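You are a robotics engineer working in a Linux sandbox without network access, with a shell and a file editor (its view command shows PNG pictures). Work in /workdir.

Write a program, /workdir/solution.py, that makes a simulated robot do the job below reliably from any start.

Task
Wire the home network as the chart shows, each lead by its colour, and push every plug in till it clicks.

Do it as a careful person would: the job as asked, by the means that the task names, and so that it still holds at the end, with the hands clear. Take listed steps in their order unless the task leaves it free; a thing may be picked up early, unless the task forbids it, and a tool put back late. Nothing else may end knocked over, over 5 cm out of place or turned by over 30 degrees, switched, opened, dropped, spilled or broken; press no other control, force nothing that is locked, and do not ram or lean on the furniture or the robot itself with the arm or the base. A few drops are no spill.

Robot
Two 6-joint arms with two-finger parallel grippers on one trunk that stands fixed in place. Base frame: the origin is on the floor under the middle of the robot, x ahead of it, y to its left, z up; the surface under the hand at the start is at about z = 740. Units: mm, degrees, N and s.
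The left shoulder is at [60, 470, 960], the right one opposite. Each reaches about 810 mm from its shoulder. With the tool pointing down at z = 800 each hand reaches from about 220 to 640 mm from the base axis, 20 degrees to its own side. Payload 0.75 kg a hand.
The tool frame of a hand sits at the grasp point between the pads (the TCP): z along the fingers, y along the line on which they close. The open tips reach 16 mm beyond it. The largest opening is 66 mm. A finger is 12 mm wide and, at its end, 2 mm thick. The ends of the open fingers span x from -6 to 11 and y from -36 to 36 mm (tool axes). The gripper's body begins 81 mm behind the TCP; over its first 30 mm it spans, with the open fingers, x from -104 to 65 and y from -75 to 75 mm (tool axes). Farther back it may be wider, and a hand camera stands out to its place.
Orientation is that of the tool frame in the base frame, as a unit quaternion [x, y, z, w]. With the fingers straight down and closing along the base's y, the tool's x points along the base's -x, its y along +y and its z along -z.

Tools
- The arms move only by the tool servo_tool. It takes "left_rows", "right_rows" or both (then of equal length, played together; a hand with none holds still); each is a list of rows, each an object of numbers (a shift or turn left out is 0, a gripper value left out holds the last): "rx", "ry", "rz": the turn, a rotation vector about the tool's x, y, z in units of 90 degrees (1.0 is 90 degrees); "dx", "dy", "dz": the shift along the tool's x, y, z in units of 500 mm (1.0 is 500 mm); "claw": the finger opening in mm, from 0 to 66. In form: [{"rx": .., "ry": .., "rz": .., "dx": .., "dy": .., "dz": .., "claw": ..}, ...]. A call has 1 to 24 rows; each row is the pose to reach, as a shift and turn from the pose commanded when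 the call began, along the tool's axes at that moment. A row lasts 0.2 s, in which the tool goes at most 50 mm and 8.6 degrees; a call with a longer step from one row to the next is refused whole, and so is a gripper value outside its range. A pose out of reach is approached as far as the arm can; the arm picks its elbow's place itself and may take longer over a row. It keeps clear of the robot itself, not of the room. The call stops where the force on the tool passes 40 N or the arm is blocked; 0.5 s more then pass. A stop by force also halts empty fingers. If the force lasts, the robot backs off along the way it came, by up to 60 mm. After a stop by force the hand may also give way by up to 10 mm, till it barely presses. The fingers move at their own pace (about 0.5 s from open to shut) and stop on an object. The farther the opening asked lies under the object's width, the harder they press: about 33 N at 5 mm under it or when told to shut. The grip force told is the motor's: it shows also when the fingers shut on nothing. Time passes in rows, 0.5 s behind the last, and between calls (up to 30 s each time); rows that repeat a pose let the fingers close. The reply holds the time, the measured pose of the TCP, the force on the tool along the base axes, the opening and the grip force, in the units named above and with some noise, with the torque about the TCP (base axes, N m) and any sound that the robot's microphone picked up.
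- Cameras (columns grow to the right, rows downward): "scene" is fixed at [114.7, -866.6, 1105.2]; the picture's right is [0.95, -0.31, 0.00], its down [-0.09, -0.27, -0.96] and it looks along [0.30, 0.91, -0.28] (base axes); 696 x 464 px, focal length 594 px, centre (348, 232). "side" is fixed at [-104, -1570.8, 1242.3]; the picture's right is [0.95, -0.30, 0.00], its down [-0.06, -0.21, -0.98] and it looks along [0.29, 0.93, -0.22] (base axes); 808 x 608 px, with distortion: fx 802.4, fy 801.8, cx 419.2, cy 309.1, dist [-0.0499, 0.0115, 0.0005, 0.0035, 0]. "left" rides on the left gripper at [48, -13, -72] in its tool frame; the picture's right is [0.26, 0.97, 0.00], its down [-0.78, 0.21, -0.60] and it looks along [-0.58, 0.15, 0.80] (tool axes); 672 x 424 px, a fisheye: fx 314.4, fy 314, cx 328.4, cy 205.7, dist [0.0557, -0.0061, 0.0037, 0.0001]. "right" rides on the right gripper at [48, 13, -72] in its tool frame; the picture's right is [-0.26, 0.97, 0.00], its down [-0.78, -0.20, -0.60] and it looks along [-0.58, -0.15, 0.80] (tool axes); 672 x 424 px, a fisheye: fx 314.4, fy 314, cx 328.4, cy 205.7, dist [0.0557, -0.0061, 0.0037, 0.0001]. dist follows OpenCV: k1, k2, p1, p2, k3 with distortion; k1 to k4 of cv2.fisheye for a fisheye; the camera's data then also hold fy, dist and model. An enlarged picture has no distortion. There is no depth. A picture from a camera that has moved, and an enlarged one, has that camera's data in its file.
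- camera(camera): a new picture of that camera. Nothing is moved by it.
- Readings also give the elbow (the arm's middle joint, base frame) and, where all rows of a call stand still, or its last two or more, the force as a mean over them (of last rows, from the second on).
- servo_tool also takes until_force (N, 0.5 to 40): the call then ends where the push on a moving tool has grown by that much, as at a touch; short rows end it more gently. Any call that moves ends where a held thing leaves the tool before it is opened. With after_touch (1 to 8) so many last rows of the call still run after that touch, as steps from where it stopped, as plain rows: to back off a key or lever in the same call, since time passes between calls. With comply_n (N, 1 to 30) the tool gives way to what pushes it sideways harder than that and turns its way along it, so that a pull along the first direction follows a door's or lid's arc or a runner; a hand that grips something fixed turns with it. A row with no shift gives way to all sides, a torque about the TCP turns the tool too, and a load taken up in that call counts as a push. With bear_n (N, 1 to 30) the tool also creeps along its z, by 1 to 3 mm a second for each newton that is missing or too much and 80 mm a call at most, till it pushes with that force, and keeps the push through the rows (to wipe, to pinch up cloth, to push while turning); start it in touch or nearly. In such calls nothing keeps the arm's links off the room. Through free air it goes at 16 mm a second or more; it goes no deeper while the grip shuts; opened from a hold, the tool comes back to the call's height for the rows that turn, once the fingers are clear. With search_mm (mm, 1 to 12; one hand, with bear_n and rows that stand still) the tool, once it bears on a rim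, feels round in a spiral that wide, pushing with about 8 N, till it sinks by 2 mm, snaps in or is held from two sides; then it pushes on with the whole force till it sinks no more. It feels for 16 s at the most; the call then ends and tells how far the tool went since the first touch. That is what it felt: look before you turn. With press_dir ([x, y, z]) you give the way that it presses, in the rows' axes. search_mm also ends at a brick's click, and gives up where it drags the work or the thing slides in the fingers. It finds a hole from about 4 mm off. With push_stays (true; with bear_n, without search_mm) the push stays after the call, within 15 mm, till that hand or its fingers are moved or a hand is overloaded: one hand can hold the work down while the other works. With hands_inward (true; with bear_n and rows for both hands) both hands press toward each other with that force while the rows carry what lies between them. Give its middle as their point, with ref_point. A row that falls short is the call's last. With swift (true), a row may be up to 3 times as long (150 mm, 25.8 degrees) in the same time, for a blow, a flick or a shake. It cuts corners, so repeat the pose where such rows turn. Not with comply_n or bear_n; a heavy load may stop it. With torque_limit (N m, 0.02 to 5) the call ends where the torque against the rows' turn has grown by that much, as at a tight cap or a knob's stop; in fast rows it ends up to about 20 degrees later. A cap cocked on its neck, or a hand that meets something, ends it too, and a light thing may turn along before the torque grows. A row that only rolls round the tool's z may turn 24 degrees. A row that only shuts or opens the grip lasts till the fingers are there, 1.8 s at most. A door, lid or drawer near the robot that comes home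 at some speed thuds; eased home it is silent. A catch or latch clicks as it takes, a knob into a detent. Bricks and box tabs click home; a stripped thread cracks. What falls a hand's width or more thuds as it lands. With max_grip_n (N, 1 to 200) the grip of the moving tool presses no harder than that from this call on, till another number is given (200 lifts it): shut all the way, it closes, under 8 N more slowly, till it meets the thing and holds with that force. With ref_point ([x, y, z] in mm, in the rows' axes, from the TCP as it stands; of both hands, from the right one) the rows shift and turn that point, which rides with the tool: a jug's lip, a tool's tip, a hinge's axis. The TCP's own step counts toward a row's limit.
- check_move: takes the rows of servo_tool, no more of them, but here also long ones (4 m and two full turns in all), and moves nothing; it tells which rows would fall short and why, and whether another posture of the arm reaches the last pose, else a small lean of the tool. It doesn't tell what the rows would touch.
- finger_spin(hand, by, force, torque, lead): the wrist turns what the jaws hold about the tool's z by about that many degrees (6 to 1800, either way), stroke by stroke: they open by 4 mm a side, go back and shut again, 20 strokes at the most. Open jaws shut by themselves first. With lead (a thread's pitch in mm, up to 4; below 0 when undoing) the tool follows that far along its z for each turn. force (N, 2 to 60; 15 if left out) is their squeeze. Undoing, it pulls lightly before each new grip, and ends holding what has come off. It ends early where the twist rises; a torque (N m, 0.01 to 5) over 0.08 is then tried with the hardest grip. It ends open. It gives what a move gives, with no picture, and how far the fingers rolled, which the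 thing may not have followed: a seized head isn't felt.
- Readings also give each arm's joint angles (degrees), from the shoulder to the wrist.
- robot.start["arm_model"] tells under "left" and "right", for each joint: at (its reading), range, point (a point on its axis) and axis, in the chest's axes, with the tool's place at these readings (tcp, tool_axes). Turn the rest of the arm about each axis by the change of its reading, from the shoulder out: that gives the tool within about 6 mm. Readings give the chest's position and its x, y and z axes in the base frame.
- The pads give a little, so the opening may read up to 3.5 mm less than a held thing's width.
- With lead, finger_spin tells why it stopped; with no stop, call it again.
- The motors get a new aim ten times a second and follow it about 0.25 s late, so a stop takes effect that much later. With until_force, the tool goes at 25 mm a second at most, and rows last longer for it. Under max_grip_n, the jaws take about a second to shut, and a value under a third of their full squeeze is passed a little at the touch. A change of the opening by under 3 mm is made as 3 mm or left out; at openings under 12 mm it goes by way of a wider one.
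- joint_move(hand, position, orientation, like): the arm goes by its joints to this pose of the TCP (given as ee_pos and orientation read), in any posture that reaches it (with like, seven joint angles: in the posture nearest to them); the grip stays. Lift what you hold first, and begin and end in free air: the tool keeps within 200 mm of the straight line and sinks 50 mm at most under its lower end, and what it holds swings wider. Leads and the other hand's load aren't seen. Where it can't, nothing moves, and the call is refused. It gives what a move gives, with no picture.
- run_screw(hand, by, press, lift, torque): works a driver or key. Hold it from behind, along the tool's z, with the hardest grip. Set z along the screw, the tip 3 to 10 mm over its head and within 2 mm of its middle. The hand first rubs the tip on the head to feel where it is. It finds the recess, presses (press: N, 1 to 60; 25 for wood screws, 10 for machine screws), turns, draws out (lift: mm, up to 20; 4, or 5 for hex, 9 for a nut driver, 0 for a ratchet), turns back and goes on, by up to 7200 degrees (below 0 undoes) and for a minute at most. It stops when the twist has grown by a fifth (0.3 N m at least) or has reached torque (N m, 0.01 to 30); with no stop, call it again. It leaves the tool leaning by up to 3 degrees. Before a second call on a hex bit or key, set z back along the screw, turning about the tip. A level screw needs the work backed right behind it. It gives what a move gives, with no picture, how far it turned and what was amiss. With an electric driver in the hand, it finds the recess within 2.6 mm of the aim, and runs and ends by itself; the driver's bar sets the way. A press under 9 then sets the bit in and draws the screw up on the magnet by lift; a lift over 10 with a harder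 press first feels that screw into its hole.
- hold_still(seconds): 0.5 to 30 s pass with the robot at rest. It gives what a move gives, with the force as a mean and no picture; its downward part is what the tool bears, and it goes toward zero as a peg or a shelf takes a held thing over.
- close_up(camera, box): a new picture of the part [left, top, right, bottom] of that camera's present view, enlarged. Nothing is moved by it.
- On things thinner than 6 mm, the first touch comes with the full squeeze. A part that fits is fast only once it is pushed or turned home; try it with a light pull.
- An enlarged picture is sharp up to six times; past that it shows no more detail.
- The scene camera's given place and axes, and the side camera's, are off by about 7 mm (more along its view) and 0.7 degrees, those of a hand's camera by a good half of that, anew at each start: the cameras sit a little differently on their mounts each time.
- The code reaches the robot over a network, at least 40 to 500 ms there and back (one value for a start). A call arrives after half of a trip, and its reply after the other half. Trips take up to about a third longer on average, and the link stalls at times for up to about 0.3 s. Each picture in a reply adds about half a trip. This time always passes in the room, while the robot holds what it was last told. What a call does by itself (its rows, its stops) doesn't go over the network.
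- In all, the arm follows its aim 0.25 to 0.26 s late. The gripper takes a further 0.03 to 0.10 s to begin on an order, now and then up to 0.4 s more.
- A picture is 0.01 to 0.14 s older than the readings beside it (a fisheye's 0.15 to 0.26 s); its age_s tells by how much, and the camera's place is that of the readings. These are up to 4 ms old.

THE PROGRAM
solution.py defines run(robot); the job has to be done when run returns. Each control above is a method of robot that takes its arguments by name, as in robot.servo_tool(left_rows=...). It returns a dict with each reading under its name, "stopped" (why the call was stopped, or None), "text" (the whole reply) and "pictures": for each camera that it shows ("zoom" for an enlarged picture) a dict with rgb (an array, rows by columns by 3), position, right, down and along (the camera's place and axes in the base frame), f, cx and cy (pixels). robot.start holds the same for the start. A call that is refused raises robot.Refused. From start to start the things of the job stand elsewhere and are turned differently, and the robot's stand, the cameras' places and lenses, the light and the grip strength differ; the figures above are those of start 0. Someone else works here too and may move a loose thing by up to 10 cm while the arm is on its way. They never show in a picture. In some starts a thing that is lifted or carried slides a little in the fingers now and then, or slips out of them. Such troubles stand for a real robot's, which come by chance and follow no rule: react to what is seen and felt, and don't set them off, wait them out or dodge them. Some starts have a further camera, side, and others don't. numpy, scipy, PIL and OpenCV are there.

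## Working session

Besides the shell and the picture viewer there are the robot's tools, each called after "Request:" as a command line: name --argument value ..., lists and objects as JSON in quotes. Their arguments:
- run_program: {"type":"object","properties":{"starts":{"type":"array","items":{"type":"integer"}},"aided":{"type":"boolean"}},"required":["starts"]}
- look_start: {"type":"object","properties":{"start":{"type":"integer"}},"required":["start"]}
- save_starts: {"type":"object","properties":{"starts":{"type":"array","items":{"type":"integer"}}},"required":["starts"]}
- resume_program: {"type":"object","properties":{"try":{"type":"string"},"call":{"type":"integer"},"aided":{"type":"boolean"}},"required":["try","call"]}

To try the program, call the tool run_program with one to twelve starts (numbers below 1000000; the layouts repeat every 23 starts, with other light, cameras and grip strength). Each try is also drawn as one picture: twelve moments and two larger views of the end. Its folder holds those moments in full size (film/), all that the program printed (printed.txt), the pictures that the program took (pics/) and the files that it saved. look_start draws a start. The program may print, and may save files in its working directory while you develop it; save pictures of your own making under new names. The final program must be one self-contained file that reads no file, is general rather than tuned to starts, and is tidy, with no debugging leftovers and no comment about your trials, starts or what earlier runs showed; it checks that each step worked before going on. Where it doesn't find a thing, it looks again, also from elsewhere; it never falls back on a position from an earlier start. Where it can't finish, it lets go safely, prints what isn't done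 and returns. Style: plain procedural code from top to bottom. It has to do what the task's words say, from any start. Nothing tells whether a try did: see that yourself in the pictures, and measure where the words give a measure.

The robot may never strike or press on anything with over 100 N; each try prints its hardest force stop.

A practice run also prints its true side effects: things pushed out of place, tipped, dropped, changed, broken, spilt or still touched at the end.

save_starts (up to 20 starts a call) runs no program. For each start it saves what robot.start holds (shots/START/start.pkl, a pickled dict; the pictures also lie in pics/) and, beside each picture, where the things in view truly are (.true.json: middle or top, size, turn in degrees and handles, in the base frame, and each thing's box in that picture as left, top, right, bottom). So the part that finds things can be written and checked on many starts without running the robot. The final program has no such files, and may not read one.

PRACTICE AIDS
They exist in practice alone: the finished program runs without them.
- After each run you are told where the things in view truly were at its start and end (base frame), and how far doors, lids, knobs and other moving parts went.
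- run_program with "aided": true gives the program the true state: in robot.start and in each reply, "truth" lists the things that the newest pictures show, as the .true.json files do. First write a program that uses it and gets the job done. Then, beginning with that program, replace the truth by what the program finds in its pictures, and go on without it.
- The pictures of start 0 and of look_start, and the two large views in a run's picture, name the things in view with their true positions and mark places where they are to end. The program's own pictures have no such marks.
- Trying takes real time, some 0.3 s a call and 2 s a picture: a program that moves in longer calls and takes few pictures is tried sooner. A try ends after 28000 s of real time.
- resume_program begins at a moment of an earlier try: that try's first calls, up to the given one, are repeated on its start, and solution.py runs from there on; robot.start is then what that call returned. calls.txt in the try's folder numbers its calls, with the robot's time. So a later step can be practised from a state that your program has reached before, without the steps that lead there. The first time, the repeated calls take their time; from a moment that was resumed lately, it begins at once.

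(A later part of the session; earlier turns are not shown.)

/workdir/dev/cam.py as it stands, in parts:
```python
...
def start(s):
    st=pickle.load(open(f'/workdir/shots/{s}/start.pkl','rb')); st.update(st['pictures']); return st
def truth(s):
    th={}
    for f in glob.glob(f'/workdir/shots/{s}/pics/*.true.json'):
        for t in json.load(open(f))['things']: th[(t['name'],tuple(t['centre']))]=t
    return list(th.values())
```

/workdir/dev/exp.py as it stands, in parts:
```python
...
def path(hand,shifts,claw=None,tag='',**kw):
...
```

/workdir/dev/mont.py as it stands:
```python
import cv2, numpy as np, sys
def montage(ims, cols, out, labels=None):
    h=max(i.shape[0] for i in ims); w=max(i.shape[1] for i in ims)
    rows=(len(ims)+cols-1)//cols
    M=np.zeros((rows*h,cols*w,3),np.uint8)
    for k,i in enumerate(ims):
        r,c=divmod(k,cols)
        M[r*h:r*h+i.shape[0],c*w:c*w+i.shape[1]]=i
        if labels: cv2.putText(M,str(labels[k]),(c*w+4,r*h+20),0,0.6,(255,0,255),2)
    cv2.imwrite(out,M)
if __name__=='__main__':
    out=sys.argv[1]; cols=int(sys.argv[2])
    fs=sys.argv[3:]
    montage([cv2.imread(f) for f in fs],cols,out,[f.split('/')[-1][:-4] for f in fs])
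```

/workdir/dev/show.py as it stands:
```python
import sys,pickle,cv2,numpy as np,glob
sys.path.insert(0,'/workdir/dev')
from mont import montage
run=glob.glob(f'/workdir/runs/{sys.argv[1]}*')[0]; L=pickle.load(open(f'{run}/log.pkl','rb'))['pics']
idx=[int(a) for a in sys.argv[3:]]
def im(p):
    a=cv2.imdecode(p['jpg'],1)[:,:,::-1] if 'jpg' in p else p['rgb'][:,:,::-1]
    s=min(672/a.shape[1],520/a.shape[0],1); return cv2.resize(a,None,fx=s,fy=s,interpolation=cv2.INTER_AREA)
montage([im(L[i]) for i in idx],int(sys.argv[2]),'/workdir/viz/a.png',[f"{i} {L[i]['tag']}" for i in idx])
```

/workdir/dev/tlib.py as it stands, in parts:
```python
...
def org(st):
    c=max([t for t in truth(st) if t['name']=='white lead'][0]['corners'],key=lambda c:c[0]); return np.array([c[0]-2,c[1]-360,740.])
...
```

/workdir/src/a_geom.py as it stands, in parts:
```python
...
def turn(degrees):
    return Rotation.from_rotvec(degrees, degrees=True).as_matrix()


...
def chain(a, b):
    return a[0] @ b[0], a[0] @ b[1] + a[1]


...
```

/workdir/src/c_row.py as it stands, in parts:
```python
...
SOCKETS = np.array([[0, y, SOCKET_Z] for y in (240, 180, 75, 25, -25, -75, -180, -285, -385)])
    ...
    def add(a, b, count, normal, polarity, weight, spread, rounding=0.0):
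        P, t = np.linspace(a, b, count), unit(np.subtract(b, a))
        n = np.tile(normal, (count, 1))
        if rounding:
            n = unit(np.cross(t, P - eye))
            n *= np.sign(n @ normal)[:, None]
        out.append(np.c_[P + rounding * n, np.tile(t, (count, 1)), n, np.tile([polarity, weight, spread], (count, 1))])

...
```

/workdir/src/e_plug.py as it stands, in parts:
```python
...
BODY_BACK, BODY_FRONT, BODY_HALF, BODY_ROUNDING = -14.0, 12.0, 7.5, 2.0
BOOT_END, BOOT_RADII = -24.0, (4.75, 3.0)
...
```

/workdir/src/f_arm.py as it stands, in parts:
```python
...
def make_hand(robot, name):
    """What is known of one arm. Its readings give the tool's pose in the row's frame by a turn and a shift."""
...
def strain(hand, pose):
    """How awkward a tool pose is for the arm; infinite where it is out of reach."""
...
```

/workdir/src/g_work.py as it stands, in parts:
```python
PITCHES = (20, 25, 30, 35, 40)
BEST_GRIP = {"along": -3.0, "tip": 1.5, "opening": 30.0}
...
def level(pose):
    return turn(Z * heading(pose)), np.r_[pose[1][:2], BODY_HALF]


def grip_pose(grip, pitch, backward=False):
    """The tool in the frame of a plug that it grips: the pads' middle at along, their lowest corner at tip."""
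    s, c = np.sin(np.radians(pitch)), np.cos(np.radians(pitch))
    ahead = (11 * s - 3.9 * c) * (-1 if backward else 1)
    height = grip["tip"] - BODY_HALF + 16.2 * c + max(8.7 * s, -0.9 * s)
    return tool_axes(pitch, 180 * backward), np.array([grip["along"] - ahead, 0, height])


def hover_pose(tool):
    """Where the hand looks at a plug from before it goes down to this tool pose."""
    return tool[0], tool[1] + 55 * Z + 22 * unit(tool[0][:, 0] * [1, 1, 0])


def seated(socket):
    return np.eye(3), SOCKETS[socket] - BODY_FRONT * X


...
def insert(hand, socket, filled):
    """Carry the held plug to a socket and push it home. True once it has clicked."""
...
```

```bash
cd /workdir && grep -E "^ *\[(51[0-9]|52[0-9])\]" runs/011_start0/log.txt | grep -E "pic|held" | cut -c1-150; grep -E "^ *\[(49[0-9]|50[0-9]|51[0-9]|52[0-4])\]" runs/011_start34/log.txt | grep -v "fit pic" | cut -c1-200; ls runs/011_start34/film
```

```text
  [510] look pic 140 left False (33, 0.51) [-527.1  -31.9 -742.4] [-2.   1.1  2.2]
  [510] fit pic 141 green <[-117.5  178.3    7. ] [  0.6   0.4 -10.8]> 0.85 TRUE [-116.  182.    7.] h-10.0 t90
  [510] fit pic 141 green <[-117.7  178.3    7.1] [  0.6   0.4 -10.8]> 0.85 TRUE [-116.  182.    7.] h-10.0 t90
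  [510] fit pic 141 green <[-117.   178.3    6.5] [  0.2   0.1 -11. ]> 0.85 TRUE [-116.  182.    7.] h-10.0 t90
  [514] fit pic 142 green <[-117.7  178.2    5.9] [  0.6   0.1 -11.1]> 0.9 TRUE [-116.  182.    7.] h-10.0 t90
 [518] < pick_up True
  [523] look pic 143 left True (58, 0.87) [-524.5  -30.8 -743. ] [-2.1  1.3  2.6]
   [523] fit pic 144 green <[ 2.5  0.1 15. ] [   0.7 -144.9    0.1]> 0.69 
   [523] fit pic 144 green <[ 2.5  0.  15. ] [   0.7 -144.8    0.1]> 0.69 
   [523] fit pic 144 green <[ 2.4  0.1 15.2] [   0.6 -144.7    0.1]> 0.73 
   [523] fit pic 144 green <[ 2.4  0.1 15.2] [   0.8 -145.2    0. ]> 0.69 
   [523] fit pic 144 green <[ 2.5  0.1 15. ] [   0.6 -144.6    0.1]> 0.69 
   [523] fit pic 144 green <[ 2.7  0.2 15.5] [   0.8 -148.8    0.1]> 0.64 
   [523] fit pic 144 green <[ 3.  -0.1 15.9] [  -0.1 -116.     0. ]> 0.2 
  [523] held True <[-71.4 -28.9  55.7] [-0.1  0.8 -1. ]> TRUE [-72. -28.  56.] h-1.0 t90
  [529] look pic 145 left True (48, 0.7) [-524.3  -30.4 -742.1] [-2.2  1.3  2.7]
   [529] fit pic 146 green <[ 2.5  0.1 14.6] [   0.2 -144.6   -0. ]> 0.64 
   [529] fit pic 146 green <[ 2.6  0.  14.4] [   0.1 -144.3    0. ]> 0.64 
   [529] fit pic 146 green <[ 1.9  0.  14.8] [  -0.1 -142.4    0. ]> 0.65 
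   [529] fit pic 146 green <[ 2.5  0.1 14.6] [   0.3 -144.9   -0. ]> 0.64 
   [529] fit pic 146 green <[ 2.5 -0.  14.3] [   0.1 -142.8   -0.1]> 0.66 
   [529] fit pic 146 green <[ 2.2  0.1 12.7] [   0.5 -158.7    0.1]> 0.5 
   [529] fit pic 146 green <[ 2.6 -0.1 15.7] [  -0.3 -123.2    0.3]> 0.26 
  [529] held True <[-41.2 -31.7  36.4] [-0.5  0.2 -0.1]> TRUE [-41. -31.  36.] h0.0 t91
 [490] . r d [-11.8   0.3 -11.8] at [-234.2 -452.2  261. ]  F [2.9 2.  0.8] gap 27.8    [ 1 76 32]
 [491] . r d [0. 0. 0.] at [-234.4 -452.2  260.9]  F [1.8 1.  0.1] gap 65.8    [ 1 76 32]
[491] < work_on filled [1, 0, 4, 7, 2, 6]
 [492] look pic 115 right False (39, 0.75) [-523.9 -138.  -739.3] [ 1.1  0.2 -2.2]
 [493] . r d [  2.3 264.  -10.2] at [-246.9 -189.7  253.1]  F [-2.5 -3.7 -1.1] gap 65.8    [-3 84 64]
 [494] . r d [13.   1.6  7.6] at [-232.3 -187.4  261.7]  F [-1.6 -3.8 -1.4] gap 65.8    [-3 86 62]
 [495] look pic 116 right True (77, 0.82) [-524.4 -137.4 -739.4] [ 0.6  0.3 -2. ]
 [496] . r d [   0.  -260.6   -4.2] at [-221.4 -444.7  263.3]  F [1.7 1.1 0.4] gap 65.8    [ 0 77 33]
 [497] look pic 117 left True (65, 0.8) [-525.2 -133.1 -740.4] [ 0.5 -0.5  2.8]
 [498] . l d [ -18.2 -256.9    0. ] at [-250.9  -79.3  264.5]  F [-0.8  3.4 -1.8] gap 65.8    [-2 85 63]
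 [499] . l d [15.8 -3.6 -4.8] at [-234.7  -83.2  259.2]  F [-2.4  3.5 -1.6] gap 65.8    [-2 85 62]
 [500] look pic 118 left True (85, 0.9) [-525.5 -134.5 -739. ] [ 0.3 -0.8  2.8]
 [501] . l d [ -0.5 260.1  -1.4] at [-218.2  169.3  257.3]  F [ 2.1 -2.1  0.1] gap 65.8    [ 0 76 33]
 [502] . l d [-17.3   6.3   3.6] at [-234.9  177.4  262.2]  F [ 2.4 -1.4  0.3] gap 65.8    [ 0 77 33]
[502]   plug blue@[ -77.1 -164.9    7.6] h-8 0.78 0.98 TRUE [ -85. -165.   18.] h10.0 t86
[502]   plug red@[ -72.9 -280.5    7.5] h-39 0.79 0.6 TRUE [ -73. -278.    7.] h-35.0 t90
 [502] > pick_up right red@[ -72.9 -280.5    7.5] h-39 25 False [1,0,4,7,2,6]
  [503] . r d [249.6  32.6 -79.2] at [ -99.6 -264.8  119.4]  F [-2.5 -3.1 -0.4] gap 65.8    [-27  67 101]
  [504] . r d [  6.5   0.8 -44.6] at [ -94.1 -262.4   76.4]  F [-2.2 -2.4  1.9] gap 65.8    [-29  62 104]
  [506] look pic 119 right True (80, 0.88) [-524.6 -137.3 -738.4] [ 1.3 -0.1 -2.2]
  [506] grip [1.24,[-3.0, 1.5, 30.0]]
  [507] . r d [0. 0. 0.] at [ -93.8 -262.5   76.4]  F [-0.4 -0.3 -0.3] gap 29.8    [-29  63 104]
  [508] . r d [ 18.9 -11.7 -34.1] at [ -74.1 -273.7   47.6]  F [ 0.  -0.2  0.9] gap 29.8    [-31  56  99]
  [509] . r d [-1.7 -1.9 -5.3] at [ -76.  -275.8   42.2]  F [0.2 0.6 1.4] gap 29.8    [-31  55 100]
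  [511] . r d [ -0.3   0.3 -20.4] at [ -77.3 -277.2   21. ]  F [-0.7 -0.9  2.7] gap 29.8    [-32  53 101]
  [512] . r d [0. 0. 0.] at [ -77. -277.   21.]  F [-1.   0.   4.2] gap 13.8    [-32  53 102]
  [513] . r d [ 1.7  1.9 61.9] at [ -79.8 -284.    60.3] nose [ -57.  -300.2   48.1] [ -2.1   0.7 -34.5] F [ 2.1  0.  -6.4] gap 13.8    [-29  59  97]
 [513] < pick_up True
 [513] > insert right 8 [1,0,4,7,2,6]
  [514] . r d [ 0.2  0.1 19.7] at [ -78.1 -287.7   74.2] nose [ -55.5 -304.1   61.9] [ -2.6   1.1 -34.9] F [  4.8   2.3 -10.8] gap 13.9    [-29  61  96]
  [515] . r d [ 47.8 -84.8  -4.6] at [ -88.6 -317.2   43.6] nose [ -61.4 -321.5   30.6] [-1.2  1.8 -8.4] F [ 3.2  4.2 -0.7] gap 13.9  STOP stopped in row 6 (right hand): the force on the tool passed i
 [515] < insert False
 [515] > put_down right <[-120.  -360.     7.5] [0. 0. 0.]>
  [516] . r d [ 0.5  0.5 36.4] at [ -87.7 -317.3   63. ] nose [ -60.6 -321.8   49.7] [-2.1  2.6 -8.5] F [ 17.5  14.2 -14. ] gap 14.1    [-30  41  73]
  [517] . r d [-1. -0. 17.] at [ -84.6 -314.5   69.8] nose [ -57.4 -318.6   56.6] [-1.7  2.3 -7.7] F [ 13.2   9.1 -12.8] gap 13.9  STOP stopped in row 2 (right hand): the force on the tool passed its 
  [518] . r d [0. 0. 0.] at [ -85.5 -316.3   69.7] nose [ -58.4 -320.7   56.4] [-2.2  2.4 -8.2] F [ 6.1  4.  -6.9] gap 29.0    [-30  41  72]
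  [519] . r d [ 2.7  1.9 59.9] at [ -84.9 -319.1   79.3]  F [  6.3   5.2 -10.1] gap 29.3  STOP stopped in row 8 (right hand): the force on the tool passed its limit at 40 N (the readings are from afte
 [519] < put_down None
 [520] . r d [ 1.4  1.4 40.7] at [ -86.7 -321.    84.6]  F [ 22.2  15.8 -28.5] gap 30.7    [-25  51  65]
 [521] . r d [ 1.7  1.4 35.4] at [ -82.5 -319.5   85.3]  F [ 10.5   8.9 -13.7] gap 32.2  STOP stopped in row 2 (right hand): the force on the tool passed its limit at 45 N (the readings are from after
 [522] . r d [0. 0. 0.] at [ -85.3 -320.2   85.1]  F [ 0.8  0.8 -1.3] gap 65.9    [-24  51  64]
[522] < work_on filled [1, 0, 4, 7, 2, 6]
 [523] . r d [ 1.1  1.  34.9] at [ -85.2 -328.7   95. ]  F [ 13.1   7.2 -20.3] gap 65.9    [-23  55  63]
 [524] . r d [ 0.5  8.6 25. ] at [ -81.1 -330.    98.3]  F [  9.4   6.8 -15.8] gap 65.9  STOP stopped in row 3 (right hand): the force on the tool passed its limit at 46 N (the readings are from after
00_0s.png
01_52s.png
02_87s.png
03_143s.png
04_233s.png
05_328s.png
06_503s.png
07_656s.png
08_808s.png
09_994s.png
10_1172s.png
11_1391s.png
```

```bash
cd /workdir && python3 dev/show.py 011_start34 3 115 117 119 121 122 123; cp viz/a.png viz/b.png; python3 dev/show.py 011_start0 3 138 140 143 145 147 148; python3 dev/mont.py viz/c.png 2 runs/011_start34/film/07_656s.png runs/011_start34/film/08_808s.png runs/011_start34/film/09_994s.png runs/011_start34/film/10_1172s.png
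```

```text
(no output)
```

View /workdir/viz/b.png

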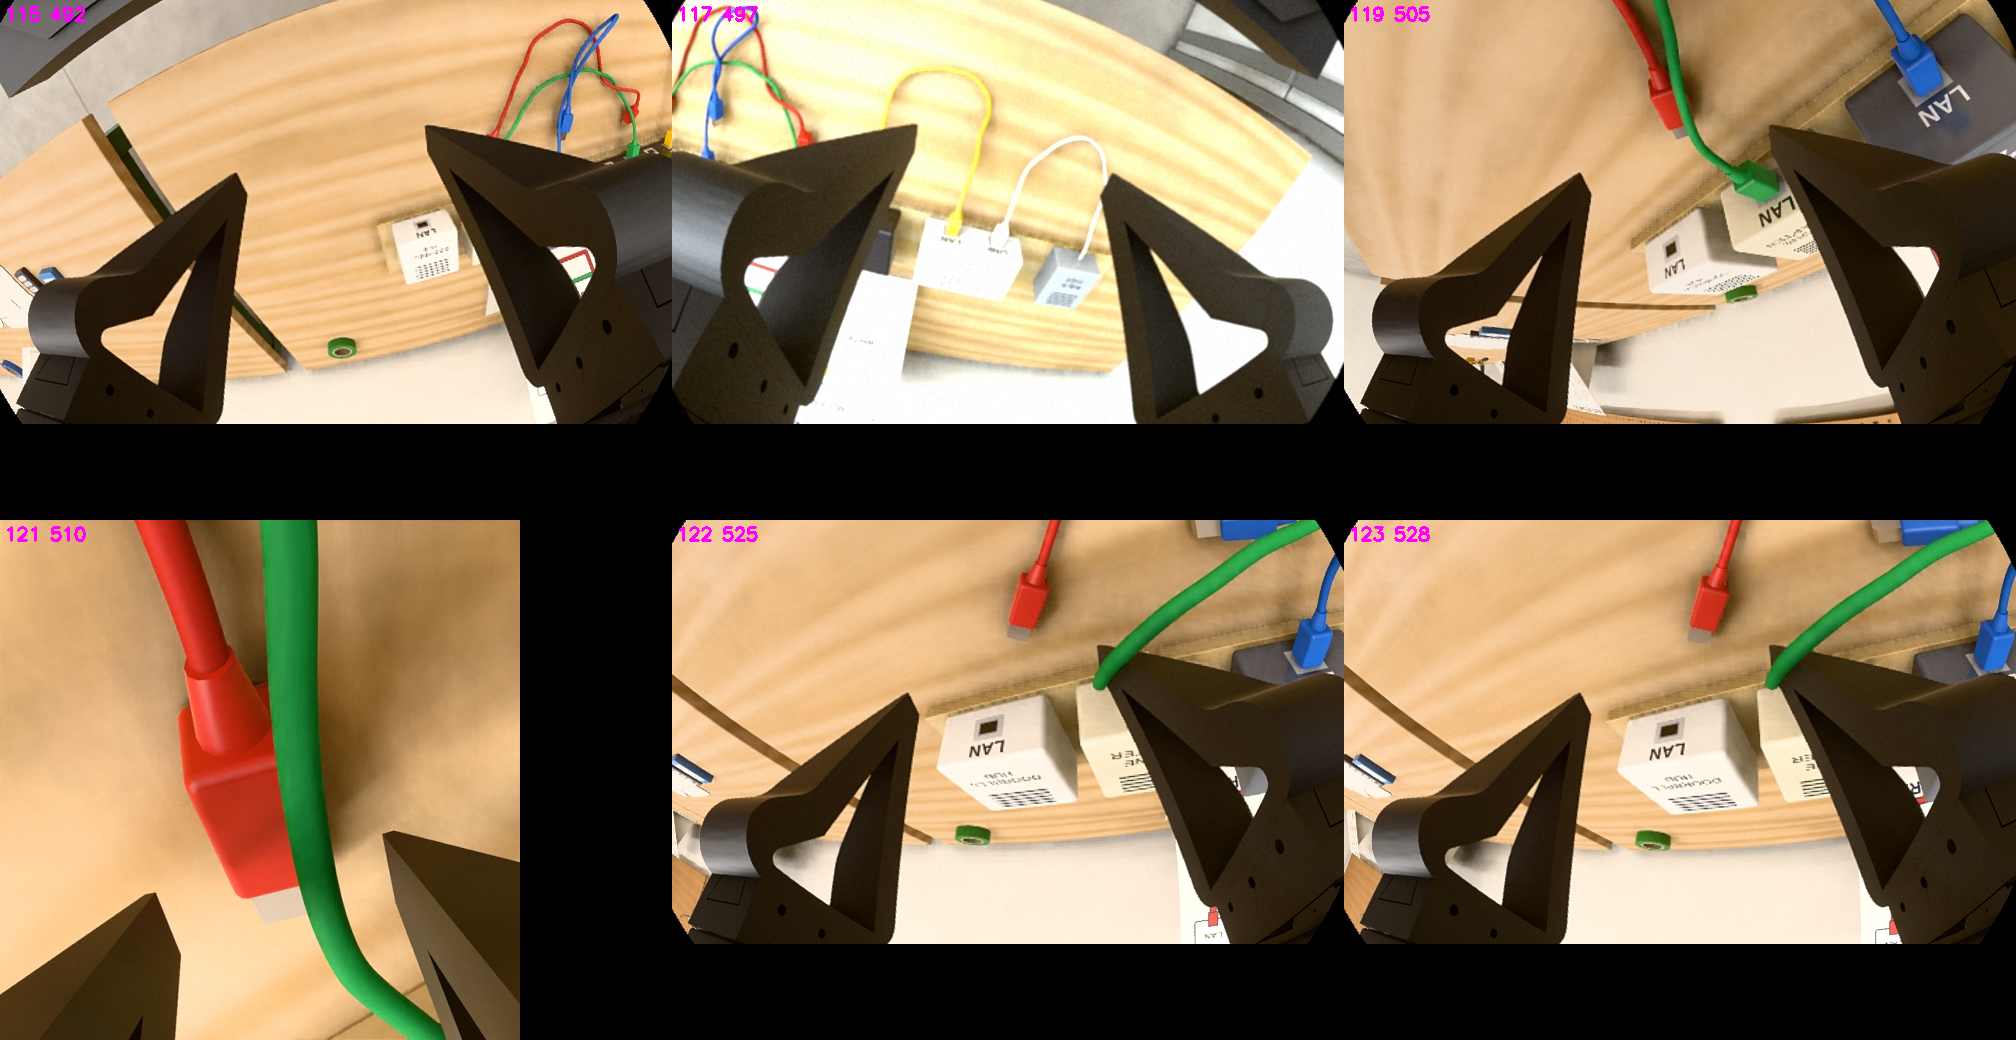

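View /workdir/viz/a.png

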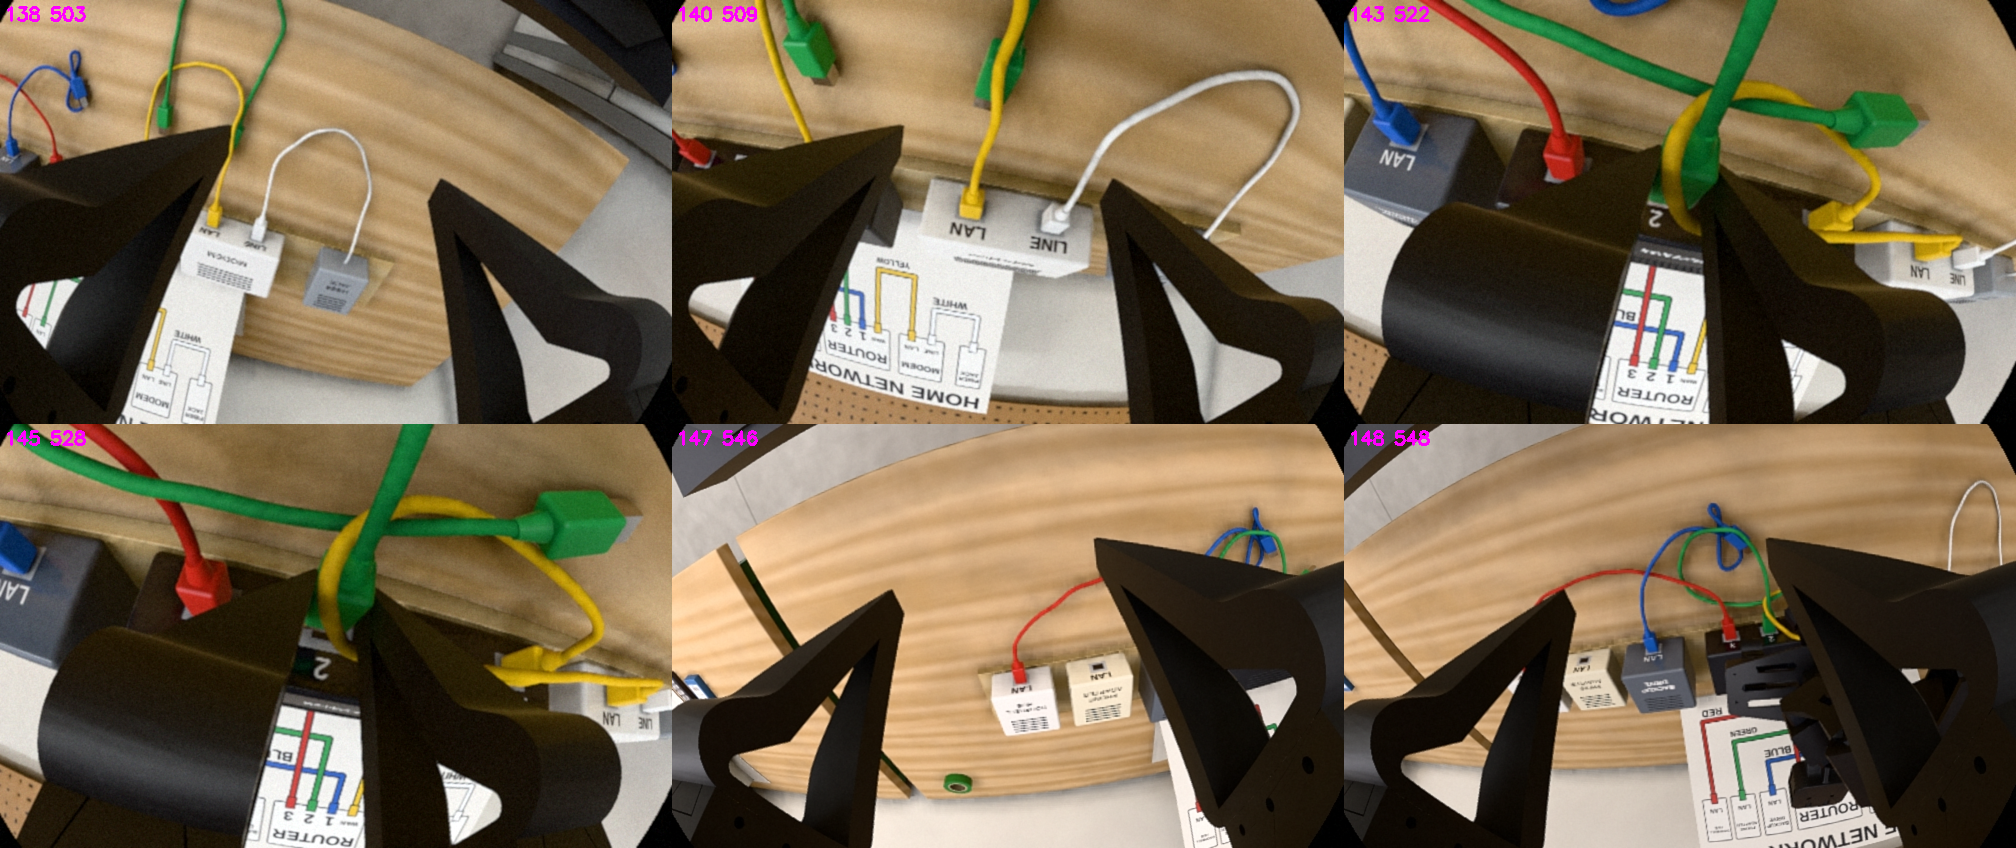

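```bash
cd /workdir && cat > src/h_plan.py <<'EOF'
# The plan is made on a table of lead ends: row k holds x, y and heading of the plug that belongs in socket k, and
# the last row the white lead's fixed end.
CORD_LENGTH = 363.0
HOMES = np.array([[-BODY_FRONT, y, 0] for y in SOCKETS[:, 1]] + [[-BOOT_END - 5, 360, 0]])
SPOTS = np.array([[x, y, 0] for x in range(-55, -160, -25) for y in range(-440, 301, 20)], float)
TABLE_EDGE = 240.0


def pose_at(end):
    return turn(Z * end[2]), np.r_[end[:2], BODY_HALF]


def other_ends(wiring):
    """For each socket the row of its lead's other end."""
    mate = np.full(len(SOCKETS), len(SOCKETS))
    for sockets in wiring.values():
        if len(sockets) == 2:
            mate[sockets] = sockets[::-1]
    return mate


def cord_paths(ends, mate):
    """For each end, about where its cord lies."""
    a = np.radians(ends[:, 2])
    back = -np.c_[np.cos(a), np.sin(a)]
    boot = ends[:, :2] - BOOT_END * back
    own = np.arange(len(mate))
    span = np.linalg.norm(boot[own] - boot[mate], axis=1)[:, None]
    bulge = 0.573 * np.sqrt(np.maximum(CORD_LENGTH ** 2 - span ** 2, 0))
    t = np.linspace(0, 1, 26)[:, None]
    weights = np.hstack([(1 - t) ** 3, 3 * t * (1 - t) ** 2, 3 * t * t * (1 - t), t ** 3])
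    return weights @ np.stack([boot[own], boot[own] + bulge * back[own], boot[mate] + bulge * back[mate], boot[mate]], 1)


def clutter(places, ends, mate):
    """For each place and each socket's plug: what it costs to grip it there, among the other leads."""
    paths = np.concatenate([cord_paths(ends, mate), ends[:-1, None, :2]], 1)
    apart = ((places[:, None, None, :2] - paths[None]) ** 2).sum(3).min(2)
    own = np.arange(len(mate))
    foreign = (own[:, None] != own) & (mate[:, None] != own)
    return (3 * np.exp(-apart / 26 ** 2)[:, None, :] * foreign).max(2)


def misfit(place, socket, ends, mate):
    """By how many mm an end at place comes too near to crossing its lead's other end, or too far from it."""
    other = ends[mate[socket]]
    apart = (place[..., 1] - other[1]) * np.sign(HOMES[socket, 1] - HOMES[mate[socket], 1])
    return np.maximum(0, np.maximum(65 - apart, np.linalg.norm(place[..., :2] - other[:2], axis=-1) - 290))


def after_move(state, socket, place, reach, mate):
    """The state once an end lies at place. A loose other end turns outward as its cord is spread."""
    ends, reaches, loose = state["ends"].copy(), state["reach"].copy(), list(state["loose"])
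    ends[socket], reaches[socket] = place, reach
    if reach is None:
        loose.remove(socket)
    for k in {socket, mate[socket]} & set(loose):
        spread = np.linalg.norm(ends[k, :2] - ends[mate[k], :2])
        ends[k, 2] = np.clip(0.3 * (spread - 130), 0, 60) * np.sign(HOMES[k, 1] - HOMES[mate[k], 1])
    return dict(state, ends=ends, reach=reaches, loose=loose)


def work_left(state, mate, to_socket):
    """A guess at the cost of finishing."""
    ends, loose = state["ends"], state["loose"]
    cost = 0.8 * np.diag(clutter(ends[:-1], ends, mate))[loose].sum()
    for k in loose:
        cost += 1 + min((state["reach"][k] + to_socket[k]).min(), 1.6)
        if mate[k] in loose:
            cost += min(misfit(HOMES[j], j, ends, mate) for j in (k, mate[k])) / 300
    return cost


def next_states(state, mate, to_socket, to_spot, spot_cost, first_costs):
    """The states one move on: each loose end into its socket, or onto one of the few best spots."""
    ends, loose = state["ends"], state["loose"]
    crowded, crowded_now = clutter(SPOTS, ends, mate), np.diag(clutter(ends[:-1], ends, mate))
    for k in loose:
        grip, direct, spots = first_costs(k) if state["first"] is None else (
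            crowded_now[k], (state["reach"][k] + to_socket[k]).min(), (state["reach"][k] + to_spot).min(1) + crowded[:, k])
        so_far = state["cost"] + 1 + grip
        direct += (misfit(HOMES[k], k, ends, mate) / 20) ** 2 * (mate[k] in loose)
        if direct < 40:
            yield dict(after_move(state, k, HOMES[k], None, mate), cost=so_far + direct, first=state["first"] or (k, None))
        spots = spots + spot_cost + (misfit(SPOTS, k, ends, mate) / 20) ** 2
        merit = spots + abs(SPOTS[:, 1] - HOMES[k, 1]) / 200 + np.minimum((to_spot + to_socket[k]).min(1), 1.6)
        for _ in range(3):
            best = merit.argmin()
            if merit[best] < 40:
                yield dict(after_move(state, k, SPOTS[best], to_spot[best], mate), cost=so_far + spots[best],
                           first=state["first"] or (k, SPOTS[best]))
            merit[np.linalg.norm(SPOTS - SPOTS[best], axis=1) < 55] = np.inf


def plan_move(ends, loose, reach, mate, to_socket, to_spot, spot_cost, first_costs):
    """The first move (socket, spot or None) of the cheapest way to finish that a beam search finds."""
    beam, best = [{"ends": ends, "reach": reach, "loose": loose, "cost": 0.0, "first": None, "log": []}], None
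    for _ in range(26):
        states = [s for state in beam for s in next_states(state, mate, to_socket, to_spot, spot_cost, first_costs)]
        ranked = sorted(((s["cost"] + work_left(s, mate, to_socket), k) for k, s in enumerate(states)))
        beam, seen = [], set()
        for total, k in ranked:
            key = (states[k]["ends"][:, :2] // 40).tobytes()
            if best and total >= best["cost"] or len(beam) == 16:
                break
            if not states[k]["loose"]:
                best = states[k]
            elif key not in seen:
                beam.append(states[k])
            seen.add(key)
    return best


def reach_cost(hand, plug_pose, pitch, backward=False):
    tool = chain(level(plug_pose), grip_pose(BEST_GRIP, pitch, backward))
    return strain(hand, tool) + 0.3 * strain(hand, hover_pose(tool))


def socket_cost(hand, socket, pitch):
    return 1.5 * strain(hand, chain(seated(socket), grip_pose(BEST_GRIP, pitch))) + abs(pitch - 25) / 60
EOF
cat > dev/t_plan.py <<'EOF'
import sys; sys.path.insert(0,'/workdir/dev')
from tlib import *
import tlib
class R_: pass
r=R_(); r.start=start(0)
hands=[make_hand(r,'right'),make_hand(r,'left')]
wiring=dict(white=[0],yellow=[1,2],blue=[3,6],green=[4,7],red=[5,8]); mate=other_ends(wiring)
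name={k:c[0]+('B' if k==min(v) else 'A') for c,v in wiring.items() for k in v}
am=tlib.after_move
def after(state,k,place,reach,mate):
    s=am(state,k,place,reach,mate); s['log']=state['log']+[(k,None if reach is None else place,state['cost'])]; return s
tlib.after_move=after
for s in map(int,sys.argv[1:]):
    O=org(s); T=truth(s); ends=HOMES.copy()
    for h in hands: h['shift']=-O
    for c,v in wiring.items():
        P=sorted([(*(np.array(t['centre'])-O)[:2],(t['yaw']+270)%360-180) for t in T if t['name']==c+' plug'],key=lambda a:-a[1])
        ends[v]=P
    t0=time.time()
    to_socket=np.array([[min(socket_cost(h,k,p) for p in PITCHES) for h in hands] for k in range(9)])
    to_spot=np.array([[min(reach_cost(h,pose_at(e),p) for p in PITCHES) for h in hands] for e in SPOTS])
    reach=np.array([[min(reach_cost(h,pose_at(e),p) for p in PITCHES) for h in hands] for e in ends[:9]])
    spot_cost=np.maximum(0,TABLE_EDGE+170-O[0]-SPOTS[:,0])/100
    cl=clutter(SPOTS,ends,mate); cn=np.diag(clutter(ends[:-1],ends,mate))
    t1=time.time()
    b=plan_move(ends,list(range(9)),reach,mate,to_socket,to_spot,spot_cost,lambda k:(cn[k],(reach[k]+to_socket[k]).min(),(reach[k]+to_spot).min(1)+cl[:,k]))
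    c=[l[2] for l in b['log']]+[b['cost']]
    print(s,f"{t1-t0:.1f}s {time.time()-t1:.1f}s n={len(b['log'])} cost={b['cost']:.1f}",' '.join(f"{name[k]}{'!' if p is None else '(%d,%d)'%tuple(p[:2])}"+(f"[{c[i+1]-c[i]-1:.1f}]" if c[i+1]-c[i]>1.6 else '') for i,(k,p,_) in enumerate(b['log'])))
    if s==0: print(to_socket.T)
EOF
python3 dev/t_plan.py $(seq 0 22)
```

```text
0 0.3s 1.6s n=16 cost=19.7 yB(-55,120) gA(-105,-60) wB! rA! bB(-55,-140) rB! gB(-80,40) yB! yA! gA(-55,-240) gB![0.8] gA! bA(-55,-200)[1.5] bB(-130,0) bA! bB!
[[ inf  inf  inf  inf 1.75 0.1  0.   0.   0.08]
 [0.   0.   0.   0.   0.43  inf  inf  inf  inf]]Traceback (most recent call last):
  File "/workdir/dev/t_plan.py", line 27, in <module>
    c=[l[2] for l in b['log']]+[b['cost']]
                     ~^^^^^^^
TypeError: 'NoneType' object is not subscriptable
```

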